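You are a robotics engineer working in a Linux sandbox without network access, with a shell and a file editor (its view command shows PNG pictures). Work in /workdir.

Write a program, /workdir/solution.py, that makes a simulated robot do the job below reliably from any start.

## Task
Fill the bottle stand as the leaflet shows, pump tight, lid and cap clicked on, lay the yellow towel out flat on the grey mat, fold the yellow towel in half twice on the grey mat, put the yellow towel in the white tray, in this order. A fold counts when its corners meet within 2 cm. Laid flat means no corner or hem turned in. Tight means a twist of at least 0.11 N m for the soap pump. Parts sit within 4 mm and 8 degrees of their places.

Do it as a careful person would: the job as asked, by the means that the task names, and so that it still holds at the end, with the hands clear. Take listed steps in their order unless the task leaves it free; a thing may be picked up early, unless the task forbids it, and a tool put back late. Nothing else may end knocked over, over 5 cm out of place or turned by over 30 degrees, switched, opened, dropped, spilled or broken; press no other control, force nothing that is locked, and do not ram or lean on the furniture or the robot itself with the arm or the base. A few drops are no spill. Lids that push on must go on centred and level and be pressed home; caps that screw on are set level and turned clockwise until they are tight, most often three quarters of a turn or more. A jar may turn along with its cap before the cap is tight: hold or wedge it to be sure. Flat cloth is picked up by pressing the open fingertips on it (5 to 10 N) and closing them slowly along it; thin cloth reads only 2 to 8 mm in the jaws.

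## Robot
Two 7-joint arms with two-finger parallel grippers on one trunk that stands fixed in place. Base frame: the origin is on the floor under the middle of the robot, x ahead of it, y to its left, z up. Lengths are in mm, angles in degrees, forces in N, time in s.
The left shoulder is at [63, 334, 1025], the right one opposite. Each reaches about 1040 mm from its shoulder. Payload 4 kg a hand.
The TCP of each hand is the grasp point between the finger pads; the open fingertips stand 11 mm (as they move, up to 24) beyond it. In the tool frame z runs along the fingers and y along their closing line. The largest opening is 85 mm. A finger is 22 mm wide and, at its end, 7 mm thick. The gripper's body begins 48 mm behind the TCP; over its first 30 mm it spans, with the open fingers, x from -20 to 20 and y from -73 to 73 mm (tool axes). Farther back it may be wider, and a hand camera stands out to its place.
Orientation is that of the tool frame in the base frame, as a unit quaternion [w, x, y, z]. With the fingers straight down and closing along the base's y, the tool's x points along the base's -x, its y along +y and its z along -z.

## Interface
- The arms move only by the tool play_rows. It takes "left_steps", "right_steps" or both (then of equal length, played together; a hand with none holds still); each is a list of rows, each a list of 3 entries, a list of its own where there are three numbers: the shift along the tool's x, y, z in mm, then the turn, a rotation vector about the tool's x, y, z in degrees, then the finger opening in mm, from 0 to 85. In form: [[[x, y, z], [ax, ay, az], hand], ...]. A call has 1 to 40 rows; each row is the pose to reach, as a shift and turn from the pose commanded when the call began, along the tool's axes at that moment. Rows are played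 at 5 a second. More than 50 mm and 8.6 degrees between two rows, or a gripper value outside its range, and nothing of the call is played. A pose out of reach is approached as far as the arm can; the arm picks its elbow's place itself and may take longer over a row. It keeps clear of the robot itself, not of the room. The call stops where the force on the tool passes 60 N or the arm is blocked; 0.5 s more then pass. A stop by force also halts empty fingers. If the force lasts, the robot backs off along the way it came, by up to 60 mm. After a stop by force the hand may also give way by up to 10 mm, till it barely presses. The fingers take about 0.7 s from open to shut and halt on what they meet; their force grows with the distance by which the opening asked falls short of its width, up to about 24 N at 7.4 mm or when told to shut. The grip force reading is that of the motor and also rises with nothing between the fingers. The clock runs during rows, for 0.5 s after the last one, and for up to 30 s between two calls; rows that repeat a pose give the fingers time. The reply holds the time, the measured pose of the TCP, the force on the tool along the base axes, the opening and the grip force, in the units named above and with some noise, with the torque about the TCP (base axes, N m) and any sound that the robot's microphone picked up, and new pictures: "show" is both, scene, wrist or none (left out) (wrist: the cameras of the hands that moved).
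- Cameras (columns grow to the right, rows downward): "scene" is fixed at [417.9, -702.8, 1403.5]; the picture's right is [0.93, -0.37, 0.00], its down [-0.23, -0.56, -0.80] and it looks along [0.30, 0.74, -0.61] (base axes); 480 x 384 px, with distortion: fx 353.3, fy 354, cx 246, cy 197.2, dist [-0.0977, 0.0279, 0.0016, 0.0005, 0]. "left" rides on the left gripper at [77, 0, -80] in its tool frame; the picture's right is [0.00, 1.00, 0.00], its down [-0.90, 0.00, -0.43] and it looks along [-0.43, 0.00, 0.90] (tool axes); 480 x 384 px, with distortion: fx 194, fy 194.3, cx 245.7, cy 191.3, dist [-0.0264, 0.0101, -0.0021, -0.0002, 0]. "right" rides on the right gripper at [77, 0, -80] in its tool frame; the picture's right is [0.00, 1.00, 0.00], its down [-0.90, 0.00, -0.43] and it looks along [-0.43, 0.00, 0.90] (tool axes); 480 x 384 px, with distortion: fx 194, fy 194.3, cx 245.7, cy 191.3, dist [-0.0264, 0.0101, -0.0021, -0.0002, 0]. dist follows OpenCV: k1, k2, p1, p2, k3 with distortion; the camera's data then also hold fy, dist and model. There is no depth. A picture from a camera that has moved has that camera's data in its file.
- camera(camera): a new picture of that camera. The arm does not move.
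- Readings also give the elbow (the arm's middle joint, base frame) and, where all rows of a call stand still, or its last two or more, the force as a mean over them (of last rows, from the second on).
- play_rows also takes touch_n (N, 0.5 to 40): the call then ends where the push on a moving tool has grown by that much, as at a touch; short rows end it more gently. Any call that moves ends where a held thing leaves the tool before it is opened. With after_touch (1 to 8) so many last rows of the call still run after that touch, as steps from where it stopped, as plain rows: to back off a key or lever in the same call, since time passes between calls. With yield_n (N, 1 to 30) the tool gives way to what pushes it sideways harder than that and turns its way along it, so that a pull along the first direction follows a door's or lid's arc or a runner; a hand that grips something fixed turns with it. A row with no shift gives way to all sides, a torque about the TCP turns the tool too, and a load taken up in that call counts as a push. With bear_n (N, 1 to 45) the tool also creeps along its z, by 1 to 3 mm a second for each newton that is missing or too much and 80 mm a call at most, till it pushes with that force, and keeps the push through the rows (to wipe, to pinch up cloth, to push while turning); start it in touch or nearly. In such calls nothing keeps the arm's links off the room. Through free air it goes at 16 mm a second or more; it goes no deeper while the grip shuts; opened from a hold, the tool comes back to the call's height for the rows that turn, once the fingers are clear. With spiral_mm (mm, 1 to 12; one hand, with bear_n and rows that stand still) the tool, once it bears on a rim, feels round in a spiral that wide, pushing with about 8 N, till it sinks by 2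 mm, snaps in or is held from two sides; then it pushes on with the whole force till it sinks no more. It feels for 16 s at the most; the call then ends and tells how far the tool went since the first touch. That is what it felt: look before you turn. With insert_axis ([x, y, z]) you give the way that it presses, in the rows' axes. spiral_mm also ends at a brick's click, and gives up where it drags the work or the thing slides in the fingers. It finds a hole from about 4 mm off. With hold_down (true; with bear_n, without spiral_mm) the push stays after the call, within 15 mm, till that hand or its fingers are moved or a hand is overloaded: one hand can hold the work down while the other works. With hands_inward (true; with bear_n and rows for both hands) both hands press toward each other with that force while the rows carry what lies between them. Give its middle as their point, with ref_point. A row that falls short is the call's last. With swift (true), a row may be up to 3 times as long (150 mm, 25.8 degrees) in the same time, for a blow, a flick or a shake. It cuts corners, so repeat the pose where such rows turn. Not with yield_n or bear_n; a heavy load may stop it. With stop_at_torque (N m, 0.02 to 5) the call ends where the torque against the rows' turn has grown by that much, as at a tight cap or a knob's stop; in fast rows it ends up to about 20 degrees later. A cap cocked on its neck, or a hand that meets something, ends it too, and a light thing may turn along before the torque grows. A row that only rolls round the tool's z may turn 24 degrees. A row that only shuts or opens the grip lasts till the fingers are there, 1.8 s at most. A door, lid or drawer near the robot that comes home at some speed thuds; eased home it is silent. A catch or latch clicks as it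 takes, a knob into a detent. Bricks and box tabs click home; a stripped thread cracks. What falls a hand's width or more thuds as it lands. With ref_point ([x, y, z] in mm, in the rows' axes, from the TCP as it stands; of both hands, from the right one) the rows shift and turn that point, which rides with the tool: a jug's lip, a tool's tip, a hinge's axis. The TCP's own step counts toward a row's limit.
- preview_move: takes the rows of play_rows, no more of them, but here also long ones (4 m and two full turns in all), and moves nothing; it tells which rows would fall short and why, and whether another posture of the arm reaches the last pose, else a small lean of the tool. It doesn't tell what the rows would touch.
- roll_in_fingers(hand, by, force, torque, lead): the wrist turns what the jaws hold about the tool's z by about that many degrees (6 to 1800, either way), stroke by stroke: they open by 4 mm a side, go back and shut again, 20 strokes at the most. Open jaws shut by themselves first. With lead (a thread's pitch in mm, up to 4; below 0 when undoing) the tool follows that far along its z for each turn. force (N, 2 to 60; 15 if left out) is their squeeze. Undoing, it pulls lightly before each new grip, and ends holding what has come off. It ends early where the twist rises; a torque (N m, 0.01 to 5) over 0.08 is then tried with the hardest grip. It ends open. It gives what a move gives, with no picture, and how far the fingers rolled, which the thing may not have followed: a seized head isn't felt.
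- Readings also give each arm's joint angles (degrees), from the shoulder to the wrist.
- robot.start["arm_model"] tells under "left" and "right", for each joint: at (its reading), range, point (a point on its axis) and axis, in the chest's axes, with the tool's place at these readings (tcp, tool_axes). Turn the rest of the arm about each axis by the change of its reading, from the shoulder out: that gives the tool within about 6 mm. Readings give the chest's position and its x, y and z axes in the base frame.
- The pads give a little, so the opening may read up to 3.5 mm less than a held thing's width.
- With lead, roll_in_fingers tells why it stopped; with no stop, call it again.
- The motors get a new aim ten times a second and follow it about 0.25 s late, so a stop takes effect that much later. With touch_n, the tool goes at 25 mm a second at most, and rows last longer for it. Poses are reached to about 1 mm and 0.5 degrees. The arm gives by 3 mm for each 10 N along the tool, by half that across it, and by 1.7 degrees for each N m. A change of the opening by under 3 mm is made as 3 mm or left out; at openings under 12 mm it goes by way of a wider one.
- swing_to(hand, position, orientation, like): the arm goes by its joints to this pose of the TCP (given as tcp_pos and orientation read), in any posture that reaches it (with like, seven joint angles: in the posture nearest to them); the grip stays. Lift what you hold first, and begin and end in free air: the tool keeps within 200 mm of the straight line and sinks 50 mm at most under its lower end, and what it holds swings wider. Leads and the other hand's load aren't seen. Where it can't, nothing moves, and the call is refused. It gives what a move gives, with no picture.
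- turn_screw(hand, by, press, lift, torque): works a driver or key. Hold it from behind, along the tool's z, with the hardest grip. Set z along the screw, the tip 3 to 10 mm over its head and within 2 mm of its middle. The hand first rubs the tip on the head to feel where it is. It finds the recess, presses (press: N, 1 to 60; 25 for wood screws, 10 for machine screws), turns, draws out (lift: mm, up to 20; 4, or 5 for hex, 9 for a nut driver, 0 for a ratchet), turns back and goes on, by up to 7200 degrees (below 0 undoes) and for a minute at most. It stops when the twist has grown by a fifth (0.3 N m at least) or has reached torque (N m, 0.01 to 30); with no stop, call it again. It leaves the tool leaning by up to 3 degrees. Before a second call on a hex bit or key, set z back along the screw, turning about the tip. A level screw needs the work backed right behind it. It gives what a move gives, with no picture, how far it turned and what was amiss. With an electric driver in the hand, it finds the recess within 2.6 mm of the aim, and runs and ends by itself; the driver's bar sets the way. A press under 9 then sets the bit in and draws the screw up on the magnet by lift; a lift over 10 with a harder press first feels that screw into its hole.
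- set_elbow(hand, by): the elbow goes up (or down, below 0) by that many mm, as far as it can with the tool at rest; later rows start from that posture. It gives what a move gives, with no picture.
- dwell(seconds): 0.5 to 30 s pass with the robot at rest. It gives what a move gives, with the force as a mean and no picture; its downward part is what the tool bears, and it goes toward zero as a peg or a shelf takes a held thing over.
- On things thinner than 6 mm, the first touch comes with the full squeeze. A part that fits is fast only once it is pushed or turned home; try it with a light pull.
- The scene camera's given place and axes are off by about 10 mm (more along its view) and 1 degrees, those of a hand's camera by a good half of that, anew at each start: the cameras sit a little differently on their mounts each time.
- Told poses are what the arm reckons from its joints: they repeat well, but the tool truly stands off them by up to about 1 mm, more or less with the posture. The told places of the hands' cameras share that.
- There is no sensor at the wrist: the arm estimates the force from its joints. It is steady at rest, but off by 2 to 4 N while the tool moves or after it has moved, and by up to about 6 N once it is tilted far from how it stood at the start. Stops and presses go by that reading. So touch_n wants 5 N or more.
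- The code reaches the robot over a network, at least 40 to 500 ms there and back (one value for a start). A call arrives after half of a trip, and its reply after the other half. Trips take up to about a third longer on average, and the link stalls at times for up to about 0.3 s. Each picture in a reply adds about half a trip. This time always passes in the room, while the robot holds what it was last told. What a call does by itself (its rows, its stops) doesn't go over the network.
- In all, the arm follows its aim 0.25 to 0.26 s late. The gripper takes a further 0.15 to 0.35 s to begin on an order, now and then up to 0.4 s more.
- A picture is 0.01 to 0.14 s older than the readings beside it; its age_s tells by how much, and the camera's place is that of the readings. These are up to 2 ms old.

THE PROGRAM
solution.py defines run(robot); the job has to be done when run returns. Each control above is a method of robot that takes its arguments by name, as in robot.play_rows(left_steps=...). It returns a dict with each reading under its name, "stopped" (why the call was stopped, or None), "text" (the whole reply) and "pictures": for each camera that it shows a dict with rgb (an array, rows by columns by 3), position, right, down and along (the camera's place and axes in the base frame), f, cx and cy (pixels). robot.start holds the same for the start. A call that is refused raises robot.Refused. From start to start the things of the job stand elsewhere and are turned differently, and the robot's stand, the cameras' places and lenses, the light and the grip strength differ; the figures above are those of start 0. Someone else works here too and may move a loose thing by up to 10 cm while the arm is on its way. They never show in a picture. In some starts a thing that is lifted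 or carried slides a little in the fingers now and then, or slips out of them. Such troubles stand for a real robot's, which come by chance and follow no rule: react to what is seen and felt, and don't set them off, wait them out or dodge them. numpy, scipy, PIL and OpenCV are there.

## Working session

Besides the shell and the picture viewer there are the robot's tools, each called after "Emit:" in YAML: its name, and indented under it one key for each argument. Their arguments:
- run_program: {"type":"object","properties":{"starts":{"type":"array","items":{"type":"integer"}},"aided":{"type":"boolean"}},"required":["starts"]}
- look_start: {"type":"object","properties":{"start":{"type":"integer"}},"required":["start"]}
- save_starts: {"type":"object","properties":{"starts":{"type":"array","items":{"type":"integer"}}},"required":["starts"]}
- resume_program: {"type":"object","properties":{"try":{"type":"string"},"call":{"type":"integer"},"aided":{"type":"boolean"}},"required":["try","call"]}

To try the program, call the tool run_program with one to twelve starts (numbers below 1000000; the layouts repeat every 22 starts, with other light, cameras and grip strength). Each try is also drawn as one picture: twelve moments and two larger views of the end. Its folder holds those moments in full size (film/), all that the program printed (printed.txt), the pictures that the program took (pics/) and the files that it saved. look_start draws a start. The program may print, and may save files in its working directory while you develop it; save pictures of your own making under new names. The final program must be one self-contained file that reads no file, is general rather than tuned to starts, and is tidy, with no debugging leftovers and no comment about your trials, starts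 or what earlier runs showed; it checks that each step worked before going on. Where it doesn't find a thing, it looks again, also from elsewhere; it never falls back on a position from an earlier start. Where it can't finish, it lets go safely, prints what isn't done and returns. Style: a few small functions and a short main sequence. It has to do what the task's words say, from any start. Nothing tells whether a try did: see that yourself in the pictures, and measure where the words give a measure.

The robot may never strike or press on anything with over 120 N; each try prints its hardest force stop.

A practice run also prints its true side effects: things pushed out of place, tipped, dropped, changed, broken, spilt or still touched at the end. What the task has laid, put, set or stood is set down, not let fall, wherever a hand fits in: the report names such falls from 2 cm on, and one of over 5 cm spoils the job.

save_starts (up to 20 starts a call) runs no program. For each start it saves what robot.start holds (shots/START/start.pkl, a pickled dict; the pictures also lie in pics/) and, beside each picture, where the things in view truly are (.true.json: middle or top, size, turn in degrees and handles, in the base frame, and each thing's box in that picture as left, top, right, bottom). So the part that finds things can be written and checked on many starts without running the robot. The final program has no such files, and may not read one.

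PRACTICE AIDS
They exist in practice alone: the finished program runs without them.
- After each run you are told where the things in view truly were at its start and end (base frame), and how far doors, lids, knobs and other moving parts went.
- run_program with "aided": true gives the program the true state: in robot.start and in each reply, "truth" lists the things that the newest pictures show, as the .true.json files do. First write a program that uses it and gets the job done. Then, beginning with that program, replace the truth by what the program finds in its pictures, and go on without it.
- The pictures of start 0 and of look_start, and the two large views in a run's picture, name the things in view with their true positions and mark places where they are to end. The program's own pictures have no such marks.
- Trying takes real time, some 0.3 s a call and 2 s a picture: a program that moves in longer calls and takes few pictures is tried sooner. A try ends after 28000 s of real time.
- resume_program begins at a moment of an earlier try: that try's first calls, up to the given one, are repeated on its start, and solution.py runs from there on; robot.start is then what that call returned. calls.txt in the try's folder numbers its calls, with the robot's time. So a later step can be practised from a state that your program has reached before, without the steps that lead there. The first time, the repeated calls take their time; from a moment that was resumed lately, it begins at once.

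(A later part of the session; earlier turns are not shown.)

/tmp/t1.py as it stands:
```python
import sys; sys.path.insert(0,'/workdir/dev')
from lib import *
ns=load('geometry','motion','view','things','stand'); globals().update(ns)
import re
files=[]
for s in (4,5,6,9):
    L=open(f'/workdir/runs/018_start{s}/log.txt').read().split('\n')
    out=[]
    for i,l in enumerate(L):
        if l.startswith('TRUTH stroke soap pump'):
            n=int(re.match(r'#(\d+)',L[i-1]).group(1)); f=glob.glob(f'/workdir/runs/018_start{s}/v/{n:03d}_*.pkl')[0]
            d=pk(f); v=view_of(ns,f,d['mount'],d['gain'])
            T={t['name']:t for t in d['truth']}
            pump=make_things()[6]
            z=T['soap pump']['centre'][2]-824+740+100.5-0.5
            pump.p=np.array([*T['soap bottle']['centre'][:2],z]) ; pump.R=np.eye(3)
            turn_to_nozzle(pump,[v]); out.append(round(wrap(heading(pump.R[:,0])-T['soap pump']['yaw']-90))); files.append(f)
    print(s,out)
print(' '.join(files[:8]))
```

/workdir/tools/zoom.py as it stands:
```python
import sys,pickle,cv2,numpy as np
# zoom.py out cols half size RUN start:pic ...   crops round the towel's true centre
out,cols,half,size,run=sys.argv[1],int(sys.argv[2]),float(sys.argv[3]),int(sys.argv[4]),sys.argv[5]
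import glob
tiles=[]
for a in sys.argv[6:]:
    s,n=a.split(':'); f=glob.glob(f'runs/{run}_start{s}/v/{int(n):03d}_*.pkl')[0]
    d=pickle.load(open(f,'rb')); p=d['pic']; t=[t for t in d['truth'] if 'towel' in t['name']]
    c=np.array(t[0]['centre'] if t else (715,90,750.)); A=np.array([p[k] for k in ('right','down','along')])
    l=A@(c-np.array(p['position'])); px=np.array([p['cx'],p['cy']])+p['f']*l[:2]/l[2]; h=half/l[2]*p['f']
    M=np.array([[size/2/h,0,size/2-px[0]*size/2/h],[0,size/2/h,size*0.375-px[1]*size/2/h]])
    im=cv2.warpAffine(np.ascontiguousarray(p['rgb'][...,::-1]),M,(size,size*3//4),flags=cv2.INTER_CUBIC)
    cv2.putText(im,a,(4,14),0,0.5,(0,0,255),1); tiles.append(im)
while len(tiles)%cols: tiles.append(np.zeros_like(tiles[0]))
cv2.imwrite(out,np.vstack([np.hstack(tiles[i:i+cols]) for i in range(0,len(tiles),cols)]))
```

```bash
cd /workdir && cat sur/sim.py; cat sur/t1.py sur/t2.py; nproc; free -g
```

```text
"""Own rough model of towel + two grippers, to compare handling ideas (mm, degrees; z=0 is the mat's top)."""
import numpy as np, mujoco, cv2, time, copy
from scipy.spatial.transform import Rotation, Slerp
np.set_printoptions(precision=0, suppress=True, linewidth=200)
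UP = np.array([0, 0, 1.]); norm = lambda v: np.linalg.norm(v, axis=-1); unit = lambda v: np.asarray(v) / norm(v)
turn = lambda v: Rotation.from_rotvec(np.radians(v)).as_matrix()
toward = lambda a: np.array([np.cos(np.radians(a)), np.sin(np.radians(a)), 0]); heading = lambda v: np.degrees(np.arctan2(v[1], v[0]))
lean = lambda az, t: turn(-t * toward(az + 90))
def aim(az, tilt=0): return lean(az, tilt) @ np.array([toward(az), toward(az - 90), -UP]).T
V = lambda *a: np.array(a, float)
tip = lambda w: np.sqrt(57.15 ** 2 - (w / 2 - 5.5) ** 2) - 56.9
def xml(N=13, young=2e5, shear=30, criss=0, ratio=5, mu=0.6, mass=0.3, mat=0.8, pad=1.2, dt=0.002, damp=0.0005, size=(292, 312), tray=(0, -340), ref=0.004, imp='0.9 0.97 0.002', eimp='0.95 0.99 0.001', solver='CG', its=60, cone='elliptic'):
    hands = acts = eqs = ''
    for k in range(2):
        hands += f'''<body name="h{k}" gravcomp="1"><inertial pos="0 0 0" mass="2" diaginertia=".01 .01 .01"/>
          {''.join(f'<joint name="h{k}{a}" type="slide" axis="{v}" damping="200"/>' for a, v in zip('xyz', ('1 0 0', '0 1 0', '0 0 1')))}
          <joint name="h{k}r" type="ball" stiffness="0" damping="2"/>
          {''.join(f'<body gravcomp="1"><joint name="f{k}{i}" type="slide" axis="0 {s} 0" damping="60" armature="0.3" range="0 0.0425"/><geom class="pad" pos="0 {s*0.0035} -0.019" size="0.011 0.0035 0.019"/><geom class="pad" pos="0 {s*0.0085} -0.033" size="0.011 0.0045 0.018"/></body>' for i, s in enumerate((1, -1)))}
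          </body>'''
        eqs += f'<joint joint1="f{k}0" joint2="f{k}1" solref="0.004 1"/>'
    walls = ''.join(f'<geom type="box" pos="{tray[0]/1e3+x} {tray[1]/1e3+y} 0.0085" size="{a} {b} 0.0125" friction="{mat}"/>' for x, y, a, b in ((.113, 0, .002, .115), (-.113, 0, .002, .115), (0, .113, .115, .002), (0, -.113, .115, .002)))
    i, j = np.indices((N, N)); P = np.stack([(i / (N - 1) - .5) * size[0], (j / (N - 1) - .5) * size[1], 0 * i + 3], -1).reshape(-1, 3) / 1e3; ix = i * N + j
    bodies = ''.join(f'<body name="v{k}" pos="{p[0]} {p[1]} {p[2]}"><inertial pos="0 0 0" mass="{mass / N / N}" diaginertia="1e-7 1e-7 1e-7"/><site name="s{k}"/>' + ''.join(f'<joint type="slide" axis="{v}"/>' for v in ('1 0 0', '0 1 0', '0 0 1')) + '</body>' for k, p in enumerate(P))
    tris, tend = [], ''
    for a in range(N - 1):
        for b in range(N - 1):
            q = ix[a, b], ix[a + 1, b], ix[a + 1, b + 1], ix[a, b + 1]; q = q if (a + b) % 2 == 0 or not criss else q[1:] + q[:1]
            tris += [q[0], q[1], q[2], q[0], q[2], q[3]]
            for u, v in ((0, 2), (1, 3)): tend += f'<spatial stiffness="{shear * mass}"><site site="s{q[u]}"/><site site="s{q[v]}"/></spatial>'
    for k, (u, v) in enumerate([*zip(ix[:-1].flat, ix[1:].flat), *zip(ix[:, :-1].flat, ix[:, 1:].flat)]):
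        tend += f'<spatial name="t{k}"><site site="s{u}"/><site site="s{v}"/></spatial>'; eqs += f'<tendon tendon1="t{k}" solref="{ref} 1" solimp="{eimp}"/>'
    return f'''<mujoco><option timestep="{dt}" integrator="implicitfast" solver="{solver}" iterations="{its}" tolerance="1e-6" cone="{cone}" impratio="{ratio}" jacobian="sparse"/><size memory="100M"/>
    <default><geom solref="{ref} 1" solimp="{imp}"/><default class="pad"><geom type="box" mass="0.05" friction="{pad}" contype="2" conaffinity="1"/></default></default>
    <worldbody><geom type="plane" size="2 2 1" pos="0 0 0" friction="{mat}"/>{walls}{hands}{bodies}</worldbody>
    <deformable><flex name="towel" dim="2" radius="0.003" body="{' '.join(f'v{k}' for k in range(N * N))}" vertex="{'0 0 0 ' * N * N}" element="{' '.join(map(str, tris))}">
      <contact selfcollide="auto" internal="false" condim="3" friction="{mu}" solref="{ref} 1" solimp="{imp}"/>
      <elasticity young="{young * mass}" poisson="0" thickness="0.002" elastic2d="bend" damping="{damp}"/></flex></deformable>
    <tendon>{tend}</tendon><equality>{eqs}</equality></mujoco>'''
class Sim:
    def __init__(s, **kw):
        s.N = kw.get('N', 13); s.m = mujoco.MjModel.from_xml_string(xml(**kw)); s.d = mujoco.MjData(s.m); s.dt = s.m.opt.timestep
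        s.m.dof_damping[16:] = 0.002 * kw.get('mass', 0.3) / 0.05 * 100 / s.N ** 2 / 4
        s.p = [V(0, 500, 300), V(0, -600, 300)]; s.R = [aim(0), aim(0)]; s.w = [44., 44.]; s.shots = []
        for k in range(2): s.place(k, s.p[k], s.R[k], 44)
        s.tri = s.m.flex_elem.reshape(-1, 3)
    def place(s, k, p, R, w):
        s.p[k], s.R[k], s.w[k] = np.array(p, float), R, w
        s.d.qpos[9 * k:9 * k + 9] = [*((s.p[k] + tip(w) * R[:, 2]) / 1e3), *np.roll(Rotation.from_matrix(R).as_quat(), 1), w / 2e3, w / 2e3]; s.d.qvel[8 * k:8 * k + 8] = 0
        mujoco.mj_forward(s.m, s.d)
    def away(s):
        for k in range(2): s.place(k, V(0, 600 - 1300 * k, 300), aim(0), 44)
    def save(s): return s.d.qpos.copy(), s.d.qvel.copy(), copy.deepcopy((s.p, s.R, s.w))
    def load(s, st): s.d.qpos[:], s.d.qvel[:] = st[:2]; s.p, s.R, s.w = copy.deepcopy(st[2]); mujoco.mj_forward(s.m, s.d)
    def verts(s): return s.d.flexvert_xpos.reshape(s.N, s.N, 3) * 1e3
    def corners(s): v = s.verts(); return np.array([v[0, 0], v[-1, 0], v[-1, -1], v[0, -1]])
    def width(s, k): return s.d.qpos[9 * k + 7:9 * k + 9].sum() * 1e3
    def at(s, k): return s.d.qpos[9 * k:9 * k + 3] * 1e3 - tip(s.width(k)) * s.R[k][:, 2]
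    def play(s, tracks, bear=None, rest=0.5, dt=0.2):
        """tracks {k: [(tip place, axes, opening)]}, one row in dt seconds."""
        n = len(next(iter(tracks.values()))); sub = round(0.01 / s.dt); sink = [0., 0.]; d = s.d
        for row in range(n + round(rest / dt)):
            goal = [tracks[k][min(row, n - 1)] if k in tracks else (s.p[k], s.R[k], None) for k in range(2)]
            spin = [Rotation.from_matrix(s.R[k].T @ goal[k][1]).as_rotvec() for k in range(2)]; ticks = round(dt / 0.01)
            for i in range(ticks):
                f = (i + 1) / ticks
                for k in range(2):
                    R = s.R[k] @ Rotation.from_rotvec(spin[k] * f).as_matrix() if spin[k].any() else s.R[k]
                    was = s.w[k]
                    if goal[k][2] is not None: s.w[k] += np.clip(goal[k][2] - s.w[k], -1.2, 1.2)
                    q = d.qpos[9 * k:9 * k + 9]; w = (q[7] + q[8]) * 1e3
                    p = s.p[k] + (goal[k][0] - s.p[k]) * f - sink[k] * UP + tip(w) * R[:, 2]
                    F = (p - q[:3] * 1e3) * (6.6, 6.6, 3.3)
                    if bear and k in tracks: sink[k] += 0.01 * min(np.clip(2 * (bear + F[2]), -30, 16), 0 if s.w[k] < was else 99)
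                    Rm = np.zeros(9); mujoco.mju_quat2Mat(Rm, q[3:7]); E = Rm.reshape(3, 3).T @ R
                    g = -np.clip((w - s.w[k] + (7.4 if s.w[k] < 0.01 else 0)) * 24 / 7.4, -24, 24)
                    d.qfrc_applied[8 * k:8 * k + 8] = [*F, *(15 * V(E[2, 1] - E[1, 2], E[0, 2] - E[2, 0], E[1, 0] - E[0, 1])), g, g]
                mujoco.mj_step(s.m, d, sub)
            for k in range(2): s.p[k], s.R[k] = np.array(goal[k][0], float), goal[k][1]
        for k in tracks: s.p[k] = s.at(k) if bear else s.p[k]
    def follow(s, ways, step=28., swing=7., **kw):
        tr = {k: [(s.p[k], s.R[k], None)] for k in ways}
        for goals in zip(*ways.values()):
            goals = [(tr[k][-1][0] if g[0] is None else g[0], tr[k][-1][1] if g[1] is None else g[1], g[2]) for k, g in zip(ways, goals)]
            rv = [Rotation.from_matrix(tr[k][-1][1].T @ g[1]).as_rotvec() for k, g in zip(ways, goals)]
            n = max(1, *(int(np.ceil(max(norm(g[0] - tr[k][-1][0]) / step, np.degrees(norm(r)) / swing))) for k, g, r in zip(ways, goals, rv)))
            for k, g, r in zip(ways, goals, rv):
                p0, R0, _ = tr[k][-1]; tr[k] += [(p0 + (g[0] - p0) * i / n, R0 @ Rotation.from_rotvec(r * i / n).as_matrix(), g[2]) for i in range(1, n + 1)]
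        s.play({k: t[1:] for k, t in tr.items()}, **kw)
    def wait(s, t): s.play({0: [(s.p[0], s.R[0], None)]}, rest=t - 0.2)
    def shot(s, tag='', mid=None, half=130, size=300, views=((0, 89.9), (-90, 0), (0, 0)), into=None):
        v = s.verts().reshape(-1, 3); mid = (v.min(0) + v.max(0)) / 2 if mid is None else mid; ims = []
        polys = [(v[t], (40, 190, 230), (20, 150, 190)) for t in s.tri]
        for g in range(s.m.ngeom):
            if s.m.geom_type[g] == 6:
                X = s.d.geom_xmat[g].reshape(3, 3) * s.m.geom_size[g] * 1e3; c = s.d.geom_xpos[g] * 1e3
                for a in range(3):
                    for sg in (1, -1): polys.append((np.array([c + sg * X[:, a] + i * X[:, (a + 1) % 3] + j * X[:, (a + 2) % 3] for i, j in ((1, 1), (1, -1), (-1, -1), (-1, 1))]), None, None))
        for az, el in views:
            along = toward(az) * np.cos(np.radians(el)) - UP * np.sin(np.radians(el)); right = toward(az - 90); A = np.array([right, np.cross(along, right), along]); H = size if el > 20 else size // 2
            im = np.full((H, size, 3), 235, np.uint8); P = lambda q: ((((q - mid) @ A.T)[:, :2] * size / 2 / half + (size / 2, H / 2)) * 8).astype(np.int32)
            for q, c1, c2 in sorted(polys, key=lambda t: -t[0].mean(0) @ along):
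                if c1:
                    nrm = unit(np.cross(q[1] - q[0], q[2] - q[0])); cv2.fillPoly(im, [P(q)], (np.array(c1 if nrm @ along < 0 else (120, 220, 160)) * (0.55 + 0.45 * abs(nrm[2]))).tolist(), shift=3)
                cv2.polylines(im, [P(q)], True, (30, 110, 140) if c1 else (60, 0, 0), 1, cv2.LINE_AA, shift=3)
            for c, col in zip(P(s.corners()), ((0, 0, 255), (255, 0, 0), (0, 140, 0), (255, 0, 255))): cv2.circle(im, tuple(c.tolist()), 24, col, -1, shift=3)
            ims.append(im)
        im = np.vstack(ims); cv2.putText(im, tag, (3, 14), 0, 0.45, (0, 0, 0), 1); s.shots.append(im)
    def sheet(s, out='/workdir/viz/s.png', cols=5):
        t = s.shots + [s.shots[0] * 0] * (-len(s.shots) % cols); cv2.imwrite(out, np.vstack([np.hstack(t[i:i + cols]) for i in range(0, len(t), cols)])); s.shots = []
def tips_at(point, R, w=0): return point + 9 * np.clip(8 * R[2, 0], -1, 1) * R[:, 0] + abs(R[2, 1]) * w / 2 * UP
def pinch(s, pinches, force=8, height=3):
    """pinches {k: (point, R, opening, sweep)}"""
    for k, (p, R, w, _) in pinches.items(): s.place(k, tips_at(p + (height + 22) * UP, R, w), R, w)
    s.follow({k: [(tips_at(p + height * UP, R, w), R, w)] for k, (p, R, w, _) in pinches.items()}, step=15, rest=0.2)
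    for k in pinches: s.p[k] = s.at(k)
    shut = [0, 0, 0, 0, 0.22, 0.44, 0.66, 1, 1, 1]
    s.play({k: [(s.p[k] + a * sw, R, w * (1 - a)) for a in shut] for k, (p, R, w, sw) in pinches.items()}, bear=force, rest=0.2)
    s.play({k: [(s.p[k] + z * UP, s.R[k], 0) for z in (8, 16)] for k in pinches}, rest=0.4)
    return np.array([s.width(k) for k in pinches])
def across(point, inward, side=90, w=44, slant=0): return point - w / 2 * inward, lean(heading(inward), slant) @ aim(heading(inward) + side), w, w / 2 * inward
def arc(a, b, apex): return [a + (b - a) * f + r * apex * UP for f, r in ((0.1, 0.5), (0.35, 1), (0.6, 1), (0.88, 0.5), (1, 0))]
def release(s, ks, w, away=0 * UP):
    s.play({k: [(s.p[k] + abs(s.R[k][2, 1]) * w / 2 * UP, s.R[k], w)] * 3 for k in ks})
    s.follow({k: [(s.p[k] + a * away + z * UP, None, None) for a, z in ((15, 2), (35, 7), (45, 35), (45, 80))] for k in ks}, step=40, rest=0.2); s.away(); s.wait(0.6)
X, Y = V(1, 0, 0), V(0, 1, 0)
flat = lambda p: p * V(1, 1, 0)
def fold1(s, d1=34, k1=6, side1=16, apex1=90, end1=16, open1=44, retreat1=0, shear=0, stretch=0, show=False):
    """Lays the -x edge on the +x edge."""
    a, d, c, b = flat(s.corners()); ends = ((a + side1 * Y, d + side1 * Y - stretch * Y), (b - side1 * Y, c - side1 * Y + stretch * Y))
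    w = pinch(s, {k: across(p + d1 * X, X) for k, (p, q) in enumerate(ends)}); pc = s.corners()
    if show: s.shot(f'pinched {w}', half=170)
    s.follow({k: [(p, None, 0) for p in arc(p + d1 * X, q + shear * Y + end1 * UP - (d1 - k1) * X, apex1)] for k, (p, q) in enumerate(ends)}); cc = s.corners()
    if show: s.shot('carried', half=170)
    release(s, (0, 1), open1, retreat1 * X); e = s.corners()
    if show: s.shot('after', half=170)
    return dict(w=w, pinched=(pc[[0, 3]] - [a, b]), carried=cc[[0, 3]] - cc[[1, 2]], after=e[[0, 3]] - e[[1, 2]], top=s.verts()[..., 2].max() + 3)
def fmt(d): return ' '.join(f'{k} ' + str(np.round(v).astype(int).tolist()).replace(' ', '') for k, v in d.items())
from sim import *
import sys
from multiprocessing import Pool
def go(kw):
    s=Sim(**kw); t=time.time(); s.wait(0.4)
    r=fold1(s,show=True); print(kw,fmt(r),'real',round(time.time()-t,1),flush=True); return s.shots
shots=sum(Pool(2).map(go,eval(sys.argv[1]),1),[])
s=Sim(N=3); s.shots=shots; s.sheet(cols=6)
from sim import *
import sys
from multiprocessing import Pool
def go(seed):
    r=np.random.RandomState(seed); c=lambda *a:a[r.randint(len(a))]
    kw=dict(N=c(11,13,15),mass=c(.1,.2,.4,.8),young=c(3e4,1e5,3e5),shear=c(5,30),imp=c('0.9 0.95 0.002','0.95 0.99 0.003','0.8 0.99 0.006'),cone=c('elliptic','pyramidal'),ratio=c(1,5),mat=c(.4,.8),mu=c(.4,),pad=c(1.2,2.))
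    s=Sim(**kw); t=time.time(); s.wait(0.4); a,d,c,b=flat(s.corners())
    w=pinch(s,{k:across(p+34*X,X) for k,p in enumerate((a+16*Y,b-16*Y))}); pc=s.corners()[[0,3]]-[a,b]
    print(*kw.values(),fmt(dict(w=w,p=pc)),round(time.time()-t),flush=True)
Pool(2).map(go,range(48),1)
2
               total        used        free      shared  buff/cache   available
Mem:               3           0           3           0           0           3
Swap:              0           0           0
```

```bash
cd /workdir && python3 - <<'E'
import glob,json,numpy as np
f=lambda c:str(np.asarray(c).round().astype(int).tolist()).replace(' ','')
for run in ('022','025'):
  for p in sorted(glob.glob(f'runs/{run}_start*/log.txt')):
    st=p.split('start')[1].split('/')[0]; w=''
    for l in open(p):
        if l.startswith('PINCH'): w='/'.join(x.split(': ')[1] for x in l.strip()[7:-1].split(', '))
        if l.startswith('F1') and run=='025':
            d=json.loads(l[3:]); b=np.array(d['before']); print(run,st,'F1',d['v'],w,'pinched',f((np.array(d['pinched'])-b*[1,1,0])[2:]),'carried',f(np.array(d['carried'])[2:]-b[:2]*[1,1,0]),'after',f(np.array(d['after'])[2:]-b[:2]*[1,1,0]))
for run in ('022','025'):
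  for p in sorted(glob.glob(f'runs/{run}_start*/log.txt')):
    st=p.split('start')[1].split('/')[0]; w=''
    for l in open(p):
        if l.startswith('PINCH'): w='/'.join(x.split(': ')[1] for x in l.strip()[7:-1].split(', '))
        if l.startswith('F2'):
            d=json.loads(l[3:]); b=np.array(d['before']); print(run,st,'F2',d['v'],w,'pinched',f((np.array(d['pinched'])-b*[1,1,0])[2:]),'carried',f(np.array(d['carried'])[2:]-b[0]*[1,1,0]),'after',f(np.array(d['after'])[2:]-b[0]*[1,1,0]))
E
```

```text
025 0 F1 B 4.7/5.8 pinched [[35,-3,34],[34,1,22]] carried [[-42,8,39],[-27,7,25]] after [[23,12,9],[9,8,17]]
025 0 F1 A 4.3/4.7 pinched [[34,3,15],[33,2,17]] carried [[-34,15,19],[-30,9,20]] after [[12,11,20],[3,7,18]]
025 10 F1 A 4.0/6.4 pinched [[33,4,12],[35,1,17]] carried [[-39,16,16],[-29,5,20]] after [[-3,13,21],[-1,8,18]]
025 10 F1 B 3.5/4.4 pinched [[35,7,13],[35,-17,37]] carried [[-36,22,17],[-32,-5,41]] after [[0,14,19],[2,4,14]]
025 13 F1 A 4.3/4.3 pinched [[32,3,14],[33,0,17]] carried [[-35,15,19],[-29,6,19]] after [[1,13,19],[0,9,18]]
025 13 F1 B 4.3/4.3 pinched [[34,11,13],[36,-11,40]] carried [[-37,23,19],[-31,1,44]] after [[-4,20,21],[15,4,3]]
025 16 F1 B 3.8/5.9 pinched [[34,3,14],[35,2,17]] carried [[-36,16,17],[-26,10,19]] after [[2,13,17],[5,8,19]]
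025 16 F1 A 3.8/5.9 pinched [[32,2,15],[33,2,16]] carried [[-36,16,17],[-29,3,18]] after [[0,16,20],[7,4,16]]
025 16 F1 B 6.3/4.5 pinched [[35,5,19],[36,-8,27]] carried [[-37,19,23],[-26,-1,32]] after [[11,15,13],[10,-1,10]]
025 18 F1 B 4.0/4.0 pinched [[36,1,14],[25,-2,15]] carried [[-38,10,17],[-33,5,19]] after [[0,13,16],[7,11,15]]
025 21 F1 B 4.7/3.9 pinched [[33,8,28],[35,-5,28]] carried [[-36,17,32],[-28,6,32]] after [[0,15,9],[-9,15,5]]
025 3 F1 B 4.5/3.8 pinched [[34,1,13],[32,3,17]] carried [[-37,14,18],[-28,10,23]] after [[-2,16,24],[1,12,17]]
025 3 F1 A 3.8/4.5 pinched [[38,7,14],[32,-1,17]] carried [[-33,15,20],[-32,5,22]] after [[8,7,11],[-1,2,18]]
025 5 F1 A 4.3/4.3 pinched [[34,1,15],[32,1,16]] carried [[-33,8,19],[-30,-2,18]] after [[3,8,19],[2,-1,20]]
025 5 F1 B 4.3/3.6 pinched [[34,16,33],[33,0,14]] carried [[-37,21,36],[-28,5,16]] after [[-14,7,14],[0,5,22]]
025 7 F1 B 4.3/4.1 pinched [[34,1,15],[34,2,18]] carried [[-36,13,19],[-27,9,20]] after [[8,11,16],[10,7,17]]
025 7 F1 A 4.1/4.9 pinched [[34,5,14],[36,0,16]] carried [[-34,21,20],[-27,3,18]] after [[10,13,20],[3,1,22]]
025 8 F1 A 4.3/4.8 pinched [[35,-1,18],[34,2,14]] carried [[-36,12,21],[-30,5,19]] after [[2,11,19],[11,2,15]]
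022 0 F2 A 8.6 pinched [[16,-4,31],[7,-9,18]] carried [[-48,-7,46],[-57,-4,32]] after [[17,-8,24],[-1,4,30]]
022 13 F2 B 6.5 pinched [[11,-2,33],[16,-8,10]] carried [[-31,2,53],[-53,-16,31]] after [[3,8,18],[-1,-1,28]]
022 14 F2 A 6.1 pinched [[10,-4,39],[8,-13,11]] carried [[-20,-2,43],[-71,-22,36]] after [[6,-8,16],[-6,-7,21]]
022 16 F2 A 6.3 pinched [[16,-2,33],[5,-13,13]] carried [[-23,-5,41],[-66,-22,27]] after [[9,-10,17],[-8,-9,29]]
022 2 F2 A 10.8 pinched [[18,0,28],[21,-10,14]] carried [[-56,-2,44],[-66,-25,29]] after [[8,4,21],[-8,-10,24]]
022 3 F2 B 6.6 pinched [[26,-3,44],[10,-15,3]] carried [[-35,-10,61],[-64,-19,26]] after [[8,-10,25],[-8,-1,31]]
022 5 F2 B 6.8 pinched [[22,-4,25],[30,-2,20]] carried [[-54,-4,50],[-45,-4,43]] after [[2,3,22],[-23,10,23]]
022 7 F2 A 8.1 pinched [[21,-4,29],[29,-5,9]] carried [[-52,4,48],[-51,5,29]] after [[12,4,16],[-3,6,21]]
022 8 F2 B 6.0 pinched [[20,-3,42],[26,-6,13]] carried [[-38,-1,63],[-51,-8,34]] after [[3,-2,17],[-10,-4,23]]
025 0 F2 C 8.3 pinched [[4,-11,26],[17,-5,3]] carried [[-47,0,50],[-48,-15,25]] after [[31,-1,6],[24,-17,24]]
025 10 F2 A 5.9 pinched [[1,-11,20],[0,-7,3]] carried [[-5,-16,43],[-96,-43,29]] after [[9,-8,15],[-19,12,24]]
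025 10 F2 B 5.9 pinched [[2,-1,20],[4,-3,10]] carried [[-27,6,27],[-29,-6,38]] after [[-21,3,6],[-23,-5,20]]
025 13 F2 B 7.3 pinched [[2,-4,18],[3,-13,3]] carried [[-21,2,37],[-75,-34,58]] after [[-10,2,19],[-22,3,24]]
025 13 F2 C 6.5 pinched [[1,-5,21],[8,-7,16]] carried [[-38,7,72],[-54,2,66]] after [[1,27,3],[-14,27,13]]
025 16 F2 C 5.9 pinched [[4,-3,20],[7,-15,3]] carried [[-22,8,41],[-40,-13,50]] after [[-3,10,15],[-12,-6,25]]
025 18 F2 C 6.8 pinched [[7,-6,27],[4,-10,5]] carried [[1,-6,40],[-31,-13,55]] after [[13,-2,14],[1,2,24]]
025 3 F2 B 6.3 pinched [[-2,-5,12],[2,-9,3]] carried [[-40,11,34],[-47,-9,49]] after [[-35,15,11],[-31,-1,23]]
025 5 F2 A 11.5 pinched [[9,-4,34],[-1,-14,3]] carried [[-48,4,48],[-67,-6,37]] after [[1,4,19],[-12,1,24]]
025 5 F2 C 8.8 pinched [[10,-9,28],[15,-7,18]] carried [[-51,-8,58],[-55,9,54]] after [[19,-2,18],[0,20,22]]
025 7 F2 B 6.1 pinched [[3,-7,28],[1,-14,3]] carried [[-47,-1,69],[-81,-24,62]] after [[-15,16,14],[-32,6,24]]
025 8 F2 C 6.4 pinched [[5,-6,15],[9,-10,5]] carried [[-7,-18,35],[-23,-26,41]] after [[2,-15,17],[-12,-20,21]]
```

```bash
cd /workdir && python3 - <<'E'
import glob,json,numpy as np
f=lambda c:str(np.asarray(c).round().astype(int).tolist()).replace(' ','')
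for run in ('022','025'):
  for p in sorted(glob.glob(f'runs/{run}_start*/log.txt')):
    st=p.split('start')[1].split('/')[0]; w=''
    for l in open(p):
        if l.startswith('PLAN fold'): pl=l.strip().split(' ',3)[3].replace(' ','').replace("'",'')
        if l.startswith('F1'):
            d=json.loads(l[3:]); b=np.array(d['before']); print(run,st,d['v'],'before',f(b[:,:2]),'fixed moved',*[f((np.array(d[k])-b)[:2,:2]) for k in ('pinched','carried','after')],pl)
E
```

```text
022 0 B before [[9,-153],[-7,156],[-281,-150],[-297,150]] fixed moved [[0,0],[0,0]] [[0,0],[1,0]] [[0,0],[1,0]] 4.45[(left,94,0,4),(right,92,0,18)]
022 13 A before [[8,-154],[-6,156],[-277,-155],[-298,155]] fixed moved [[0,0],[-1,1]] [[2,0],[2,-1]] [[2,0],[2,-1]] 2.32[(left,92,0,6),(right,93,0,18)]
022 14 A before [[2,-146],[1,149],[-307,-143],[-305,146]] fixed moved [[-1,0],[1,0]] [[-1,-1],[5,-1]] [[0,-1],[5,-1]] -2.3[(left,88,0,10),(right,87,0,14)]
022 16 B before [[2,-155],[-2,158],[-290,-154],[-295,154]] fixed moved [[-6,-1],[-1,0]] [[-7,-2],[2,1]] [[-6,-1],[3,1]] 0.85[(left,91,0,8),(right,90,0,16)]
022 2 A before [[-3,-152],[3,153],[-294,-158],[-289,157]] fixed moved [[-4,-4],[-2,3]] [[-4,-4],[4,0]] [[-3,-4],[4,0]] 2.75[(left,93,0,14),(right,94,0,22)]
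022 3 B before [[10,-155],[-7,158],[-280,-151],[-297,152]] fixed moved [[0,2],[-2,2]] [[1,3],[0,1]] [[2,3],[0,1]] 2.18[(left,92,0,4),(right,90,0,16)]
022 5 A before [[5,-157],[-5,160],[-286,-155],[-291,156]] fixed moved [[-1,0],[0,0]] [[0,1],[5,-2]] [[0,1],[4,-1]] 0.87[(left,91,0,18),(right,89,0,8)]
022 7 B before [[7,-160],[-5,157],[-285,-152],[-289,153]] fixed moved [[-4,-2],[2,-2]] [[-4,-2],[4,-4]] [[-4,-2],[4,-3]] 0.67[(left,91,0,8),(right,89,0,14)]
022 8 A before [[0,-147],[1,147],[-307,-146],[-309,143]] fixed moved [[-3,-1],[0,0]] [[-2,0],[8,0]] [[0,-1],[8,0]] -2.69[(left,87,0,12),(right,86,0,14)]
025 0 B before [[-2,-153],[3,158],[-281,-151],[-287,155]] fixed moved [[2,1],[-1,3]] [[3,1],[3,2]] [[4,1],[4,3]] 0.09[(left,90,0,10),(right,88,0,10)]
025 0 A before [[-1,-157],[3,157],[-288,-154],[-288,157]] fixed moved [[-6,-5],[0,-2]] [[-6,-4],[3,-3]] [[-6,-4],[4,-3]] 1.9[(left,92,0,8),(right,91,0,14)]
025 10 A before [[10,-155],[-6,156],[-276,-155],[-298,152]] fixed moved [[0,0],[0,0]] [[1,0],[4,-2]] [[1,1],[4,-2]] 3.34[(left,93,0,6),(right,92,0,18)]
025 10 B before [[-2,-144],[4,141],[-316,-148],[-296,149]] fixed moved [[-6,-7],[2,-1]] [[-8,-8],[15,-6]] [[-7,-7],[15,-5]] 1.8[(left,92,0,14),(right,93,0,20)]
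025 13 A before [[7,-154],[-7,155],[-278,-155],[-298,156]] fixed moved [[0,0],[0,1]] [[0,0],[5,-2]] [[0,0],[5,-2]] 3.46[(left,93,0,4),(right,94,0,18)]
025 13 B before [[4,-152],[-2,154],[-288,-158],[-295,161]] fixed moved [[-6,-5],[-2,2]] [[-7,-5],[0,2]] [[-7,-5],[1,2]] 0.36[(left,90,0,10),(right,92,0,14)]
025 16 B before [[1,-156],[-2,157],[-290,-155],[-293,157]] fixed moved [[-7,-3],[1,-2]] [[-7,-3],[8,-1]] [[-7,-3],[8,-1]] 1.09[(left,91,0,10),(right,90,0,16)]
025 16 A before [[5,-149],[-5,150],[-308,-148],[-315,146]] fixed moved [[-8,-1],[1,-1]] [[-8,0],[6,-2]] [[-7,0],[7,-2]] -0.3[(left,90,0,12),(right,89,0,20)]
025 16 B before [[-2,-144],[3,143],[-311,-148],[-308,148]] fixed moved [[-7,-5],[0,0]] [[-5,-4],[8,0]] [[-5,-4],[9,0]] 0.61[(left,91,0,12),(right,92,0,18)]
025 18 B before [[13,-141],[-13,150],[-300,-140],[-310,148]] fixed moved [[-7,-3],[2,-1]] [[-4,-3],[7,-2]] [[-4,-3],[7,-2]] -133.02[(left,-43,12,27),(right,-43,0,0)]
025 21 B before [[12,-146],[-12,145],[-297,-144],[-314,139]] fixed moved [[-6,-4],[3,0]] [[-1,-2],[5,0]] [[-2,-3],[4,-1]] -132.7[(left,-43,8,25),(right,-42,0,0)]
025 3 B before [[8,-155],[-7,159],[-282,-150],[-298,151]] fixed moved [[0,0],[-1,0]] [[-1,0],[5,-1]] [[0,1],[5,-1]] 5.04[(left,95,0,6),(right,92,0,16)]
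025 3 A before [[-2,-146],[6,149],[-297,-158],[-276,159]] fixed moved [[-7,-8],[2,-2]] [[-6,-8],[8,-4]] [[-6,-8],[8,-4]] 2.45[(left,92,0,10),(right,96,0,20)]
025 5 A before [[3,-158],[-3,160],[-289,-156],[-293,157]] fixed moved [[-3,1],[-1,0]] [[-2,1],[1,-1]] [[-2,1],[1,-1]] 1.24[(left,-89,0,18),(right,90,0,10)]
025 5 B before [[5,-147],[-5,149],[-283,-157],[-302,159]] fixed moved [[-1,-3],[-5,6]] [[0,-2],[-3,5]] [[0,-2],[-4,6]] -5.61[(left,84,0,22),(right,88,0,6)]
025 7 B before [[-6,-156],[6,160],[-292,-153],[-285,156]] fixed moved [[1,0],[-1,1]] [[1,1],[9,1]] [[1,1],[9,1]] 1.88[(left,92,0,10),(right,89,0,12)]
025 7 A before [[-1,-155],[1,154],[-287,-156],[-295,157]] fixed moved [[0,0],[-7,6]] [[1,1],[-4,4]] [[1,1],[-4,5]] 2.8[(left,93,0,18),(right,94,0,26)]
025 8 A before [[4,-148],[-2,148],[-307,-145],[-311,143]] fixed moved [[-3,-1],[1,0]] [[-4,-1],[9,-1]] [[-3,-1],[9,-1]] -2.73[(left,87,0,12),(right,85,0,14)]
```

```bash
cd /workdir && for s in 0 7 18 3 2 5; do echo "== $s"; grep -B4 -A1 "^TROUBLE a move stopped.*held" runs/025_start$s/log.txt | grep -v "camera {" | sed -E 's/ gf=/ g/; s/ Tz=[-0-9.]+//; s/ q=\[[^]]*\]//g; s/rt=[0-9]+ play_rows//; s/; the commanded.*//; s/.insert_axis.: \[[^]]*\]//' | cut -c1-250 | head -14; done
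```

```text
== 0
#327 t=698.0  {} | l n=1 p=[642.0, -256.8, 786.9] w=9.7 g21.7 F=[0.6, 0.0, -0.1]
#328 t=701.9  {'bear_n': 14, } | l n=12 p=[660.4, -238.0, 767.8] w=71.3 g3.4 F=[-2.2, -0.8, 9.4]
#329 t=703.6  {} | l n=4 p=[659.9, -236.0, 829.0] w=69.8 g0.0 F=[0.3, -0.6, -1.3] >> stopped in row 4 (left hand): the held thing left the tool
TROUBLE a move stopped: stopped in row 4 (left hand): the held thing left the tool
#330 t=706.7  {'swift': True} | l n=11 p=[689.4, 257.9, 921.7] w=85.0 g0.1 F=[0.8, -0.2, -0.5]
== 7
#278 t=624.8  {} | l n=1 p=[865.8, 190.4, 781.2] w=8.1 g35.5 F=[0.9, -1.0, 5.1]
#279 t=634.4  {'bear_n': 14, } | l n=12 p=[866.9, 190.9, 771.1] w=59.7 g2.7 F=[-2.6, 0.8, 12.6]
#280 t=636.3  {} | l n=4 p=[865.3, 192.2, 829.7] w=57.1 g0.1 F=[-1.2, 0.6, 0.4] >> stopped in row 4 (left hand): the held thing left the tool
TROUBLE a move stopped: stopped in row 4 (left hand): the held thing left the tool
#281 t=638.8  {'swift': True} | l n=6 p=[742.2, 222.6, 922.0] w=85.3 g0.2 F=[-1.1, 0.2, 1.1]
== 18
#130 t=281.4  {} | r n=1 p=[432.3, -536.4, 786.4] w=15.1 g34.5 F=[0.4, -0.9, 3.9]
#131 t=285.1  {'bear_n': 14, } | r n=12 p=[434.2, -536.6, 771.7] w=71.5 g4.3 F=[0.7, -0.8, 12.3]
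#132 t=286.6  {} | r n=4 p=[431.9, -535.8, 836.2] w=70.0 g0.0 F=[1.9, 0.3, -0.8] >> stopped in row 4 (right hand): the held thing left the tool
TROUBLE a move stopped: stopped in row 4 (right hand): the held thing left the tool
#133 t=290.4  {'swift': True} | r n=15 p=[224.0, -616.5, 923.6] w=84.8 g0.0 F=[3.0, 0.6, -0.5]
--
#219 t=510.4  {} | r n=6 p=[489.2, -320.9, 789.7] w=6.5 g32.0 F=[-2.8, -1.5, 33.3]
HELD {'right': (6.5, [-2.8, -1.5, 33.3])}
#220 t=514.2  {} | r n=5 p=[489.4, -318.5, 778.6] w=46.8 g3.7 F=[1.5, 2.3, 10.6]
#221 t=515.9  {} | r n=4 p=[487.1, -318.9, 845.3] w=43.2 g0.0 F=[1.6, -0.1, -1.0] >> stopped in row 4 (right hand): the held thing left the tool
TROUBLE a move stopped: stopped in row 4 (right hand): the held thing left the tool
TRIAL 3 515.9 {'shear': 11, 'skew1': 5, 'end2': 24, 'open2': 44, 'mode2': 'up', 'lean2': 14, 'force2': 8, 'along2': 72, 'k2': -12, 'apex2': 100, 'v1': 'B', 'v2': 'B', 'moves': 4, 'peel': 0}
--
#255 t=609.3  {} | r n=6 p=[489.4, -319.9, 789.5] w=7.9 g37.6 F=[-3.0, -3.7, 32.3]
== 3
HELD {'right': (3.1, [0.2, 2.0, -0.9]), 'left': (3.8, [0.1, -2.7, -0.4])}
#137 t=254.5  {'touch_n': 5} | l n=6 p=[516.6, 216.5, 1066.6] w=3.8 g41.6 F=[0.0, -4.1, -1.0] | r n=6 p=[515.0, -62.4, 1066.1] w=3.1 gf=41.6 F=[-0.5, 4.2, -0.7] Tz=0.11
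STRETCH 8.29 False [[-0.0, -3.0, 0.0], [0.0, 3.0, 1.0]] [[-0.5, 4.2, -0.7], [0.0, -4.1, -1.0]]
#138 t=258.9  {} | l n=18 p=[819.0, 225.5, 774.9] w=3.5 g41.8 F=[1.0, 0.5, 1.7] | r n=18 p=[817.4, -63.9, 775.3] w=0.0 gf=33.7 F=[-0.6, -1.4, -0.6] Tz=-0.13 >> stopped in row 18 (right hand): the held thing left the tool
TROUBLE a move stopped: stopped in row 18 (right hand): the held thing left the tool
#139 t=260.4  {} | l n=5 p=[818.7, 225.1, 777.3] w=43.8 g0.1 F=[1.8, -0.8, -0.1] | r n=5 p=[817.2, -63.9, 777.8] w=44.1 gf=0.1 F=[-1.1, -0.9, -1.1] Tz=-0.18
== 2
#293 t=711.4  {'bear_n': 8, } | r n=5 p=[836.6, -40.2, 772.8] w=3.5 g11.9 F=[-1.6, 1.8, 8.3]
#294 t=712.5  {} | l n=3 p=[565.5, -11.5, 782.7] w=4.4 g22.0 F=[0.7, 0.5, 2.0] | r n=3 p=[834.5, -41.0, 780.8] w=3.3 gf=11.8 F=[-0.6, 1.1, -0.7] Tz=-0.11
PINCH {'left': 4.4, 'right': 3.3}
#295 t=715.2  {} | l n=19 p=[692.6, 118.5, 962.1] w=4.4 g21.8 F=[1.1, -2.3, 0.7] | r n=19 p=[872.2, -63.7, 962.7] w=0.0 gf=0.0 F=[-0.7, 1.2, -1.8] Tz=-0.22 >> stopped in row 10 (right hand): the held thing left the tool
TROUBLE a move stopped: stopped in row 10 (right hand): the held thing left the tool
#296 t=717.1  {} | l n=6 p=[693.2, 118.5, 813.3] w=4.4 g22.1 F=[0.8, -1.1, 1.2] | r n=6 p=[872.8, -64.1, 815.1] w=0.0 gf=0.1 F=[1.0, 2.8, -0.2] Tz=-0.25
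== 5
#191 t=414.9  {} | r n=8 p=[575.6, 24.7, 788.8] w=10.1 g21.8 F=[-3.0, -4.3, 22.8] >> stops so far: 6
HELD {'right': (10.1, [-3.0, -4.3, 22.8])}
#192 t=419.1  {} | r n=5 p=[575.0, 25.0, 779.6] w=47.5 g3.1 F=[0.6, -0.1, 8.6] >> stops so far: 6
#193 t=420.8  {} | r n=4 p=[573.5, 24.2, 844.4] w=43.2 g0.1 F=[-1.0, 0.3, 0.5] >> stops so far: 6 stopped in row 4 (right hand): the held thing left the tool
TROUBLE a move stopped: stopped in row 4 (right hand): the held thing left the tool
TRIAL 5 420.8 {'shear': 8, 'skew1': 3, 'end2': 24, 'open2': 44, 'mode2': 'up', 'lean2': 14, 'force2': 8, 'along2': 72, 'k2': -12, 'apex2': 100, 'v1': 'A', 'v2': 'B', 'moves': 4, 'peel': -8}
--
#203 t=445.8  {} | r n=5 p=[576.6, 24.9, 790.4] w=8.5 g18.9 F=[-1.7, -4.1, 23.6] >> stops so far: 6
HELD {'right': (8.5, [-1.7, -4.1, 23.6])}
#204 t=449.9  {} | r n=5 p=[574.1, 25.2, 779.2] w=49.7 g3.5 F=[-0.1, -1.0, 8.6] >> stops so far: 6
#205 t=451.6  {} | r n=4 p=[573.2, 25.8, 845.0] w=43.6 g0.1 F=[-0.9, 0.2, 0.4] >> stops so far: 6 stopped in row 4 (right hand): the held thing left the tool
TROUBLE a move stopped: stopped in row 4 (right hand): the held thing left the tool
TRIAL 6 451.6 {'shear': 11, 'skew1': 5, 'end2': 22, 'open2': 30, 'mode2': 'retreat', 'lean2': 14, 'force2': 12, 'along2': 62, 'k2': -8, 'apex2': 128, 'v1': 'B', 'v2': 'C', 'moves': 4, 'peel': -8}
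--
```

```bash
cd /workdir && python3 tools/zoom.py viz/a.png 6 250 260 025 2:84 2:101 2:118 2:135 2:152 2:288 21:149 21:166 21:183 21:200 21:234 21:251 0:50 0:67 0:84 0:101 0:118 0:135 14:50 14:71 14:147 8:222 8:236 8:253; grep -E "^FLAT" runs/025_start21/log.txt runs/025_start2/log.txt runs/025_start0/log.txt | cut -d: -f2 | head -40 | tr '\n' ';'; grep -E "^PLAN lay" runs/025_start21/log.txt | cut -c1-200 | head -8; grep -E "^PLAN lay" runs/025_start2/log.txt | cut -c1-200 | head -6;  grep -E "^PLAN lay|REFUSED" runs/025_start14/log.txt | cut -c1-250 | head -6
```

```text
FLAT [120.2 180.   99.6  74.4] -33.04 0.38;FLAT [6.  0.1 0.4 0.1] -32.55 0.97;FLAT [ 4.7  4.4  0.9 -9.2] -8.18 1.01;FLAT [10.1 -2.2  1.8 -9.8] 12.4 1.0;FLAT [10.1  2.2 -2.1 -7.6] -1.9 1.01;FLAT [ 8.7  4.1 -2.1 -9.9] -9.32 1.01;FLAT [11.7  3.2  0.8 -8.9] -5.57 1.01;FLAT [12.3  2.3  0.8 -6.6] -5.62 1.01;FLAT [ 6.8 -0.6  5.7 -9.4] -7.68 1.02;FLAT [ 6.1  1.1  0.3 -8.2] -8.91 1.02;FLAT [ 7.6  1.  -1.6 -8.6] -8.7 1.01;FLAT [24.9 -5.4 -7.  17.6] 13.15 0.97;FLAT [19.4 -2.8 -8.6 12.2] 10.67 0.98;FLAT [21.7 -2.9 -8.6 13.7] 6.28 0.98;FLAT [24.9 -1.6 -8.7 13.3] 6.73 0.98;FLAT [25.9 -6.1 -8.8 12.3] 9.03 0.98;FLAT [22.3 -4.3 -9.5 11.7] 21.9 0.98;FLAT [22.3 -6.7 -8.9 11.8] 16.06 0.98;FLAT [24.5 -5.8 -8.3 12.7] 12.41 0.98;FLAT [21.5 -4.3 -8.3 13.1] 10.51 0.98;FLAT [ 21.5  -3.8 -10.2  13.9] 11.3 0.98;FLAT [25.5 -4.9 -8.  12.6] 9.73 0.98;FLAT [22.5 -5.  -9.5 14. ] 10.09 0.98;FLAT [23.8 -1.4 -9.3 12.6] 7.31 0.98;FLAT [135.5 -25.9 -18.7 156.1] -174.71 0.69;FLAT [-4.6 62.2 -2.4 -0.4] -57.68 0.91;FLAT [ 1.1 42.1 -7.2 -5.9] -20.5 0.96;FLAT [ 9.5 12.1 -6.3 -3. ] -8.79 0.95;FLAT [-9.  -2.6 -4.6 -4.4] -11.33 1.03;FLAT [-0.4  9.9 -5.1 -2.4] 1.24 1.01;FLAT [-17.5 141.7  -4.7 141. ] 3.61 0.52;FLAT [-7.5  3.4  3.9 -2.1] 1.16 1.01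;FLAT [-1.7  0.4 -6.4  1. ] 1.12 1.02;PLAN lay 2.15 0.26 [[285.0, -462.0], [498.0, -693.0]] [('left', -89, False, [304.0, -485.0, 776.0]), ('right', -44, True, [506.0, -673.0, 775.0])]
PLAN lay 2.08 0.27 [[267.0, -500.0], [476.0, -697.0]] [('left', -88, False, [313.0, -492.0, 776.0]), ('right', -43, True, [497.0, -664.0, 775.0])]
PLAN lay 2.3 0.27 [[263.0, -508.0], [476.0, -701.0]] [('left', -87, False, [313.0, -492.0, 776.0]), ('right', -42, True, [496.0, -664.0, 775.0])]
PLAN lay 2.27 0.26 [[260.0, -504.0], [487.0, -690.0]] [('left', -84, False, [311.0, -491.0, 776.0]), ('right', -39, True, [499.0, -666.0, 775.0])]
PLAN lay 2.25 0.27 [[259.0, -507.0], [484.0, -690.0]] [('left', -84, False, [312.0, -493.0, 776.0]), ('right', -39, True, [497.0, -665.0, 775.0])]
PLAN lay 2.25 0.27 [[259.0, -507.0], [479.0, -693.0]] [('left', -84, False, [313.0, -492.0, 776.0]), ('right', -39, True, [497.0, -664.0, 775.0])]
PLAN lay 2.22 0.27 [[264.0, -504.0], [485.0, -690.0]] [('left', -84, False, [313.0, -492.0, 776.0]), ('right', -39, True, [497.0, -664.0, 775.0])]
PLAN lay 2.14 0.27 [[271.0, -500.0], [485.0, -690.0]] [('left', -86, False, [313.0, -493.0, 776.0]), ('right', -41, True, [496.0, -664.0, 775.0])]
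PLAN lay 1.33 0.02 [[720.0, 134.0], [556.0, 245.0]] [('right', 12, False, [818.0, -6.0, 774.0]), ('left', 147, True, [808.0, 158.0, 775.0])]
PLAN lay 2.05 0.4 [[533.0, 242.0], [497.0, 7.0]] [('left', 82, True, [578.0, 180.0, 775.0]), ('right', -98, True, [579.0, -26.0, 775.0])]
PLAN lay 2.45 0.4 [[561.0, 214.0], [548.0, -53.0]] [('left', 88, True, [578.0, 195.0, 775.0]), ('right', -92, True, [579.0, -41.0, 775.0])]
PLAN lay 2.45 0.4 [[559.0, 216.0], [552.0, -57.0]] [('left', 88, True, [578.0, 197.0, 775.0]), ('right', -92, True, [579.0, -43.0, 775.0])]
PLAN lay 2.42 0.4 [[560.0, 224.0], [549.0, -46.0]] [('left', 87, True, [578.0, 196.0, 775.0]), ('right', -93, True, [579.0, -42.0, 775.0])]
PLAN lay 2.42 0.4 [[562.0, 222.0], [544.0, -44.0]] [('left', 86, True, [578.0, 195.0, 775.0]), ('right', -94, True, [579.0, -41.0, 775.0])]
PLAN lay 2.36 0.01 [[560.0, -57.0], [854.0, -43.0]] [('left', -177, True, [578.0, 209.0, 774.0]), ('right', 48, False, [568.0, -44.0, 774.0])]
PLAN lay 1.31 0.0 [[758.0, 126.0], [571.0, 212.0]] [('right', 65, False, [819.0, -5.0, 775.0]), ('left', 110, False, [820.0, 159.0, 774.0])]
PLAN lay 2.29 0.17 [[872.0, 198.0], [593.0, 203.0]] [('left', -46, False, [570.0, 191.0, 774.0]), ('right', 44, False, [568.0, -36.0, 774.0])]
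REFUSED swing_to it found no way there; nothing moved
REFUSED swing_to it found no way there; nothing moved
REFUSED swing_to it found no way there; nothing moved
```

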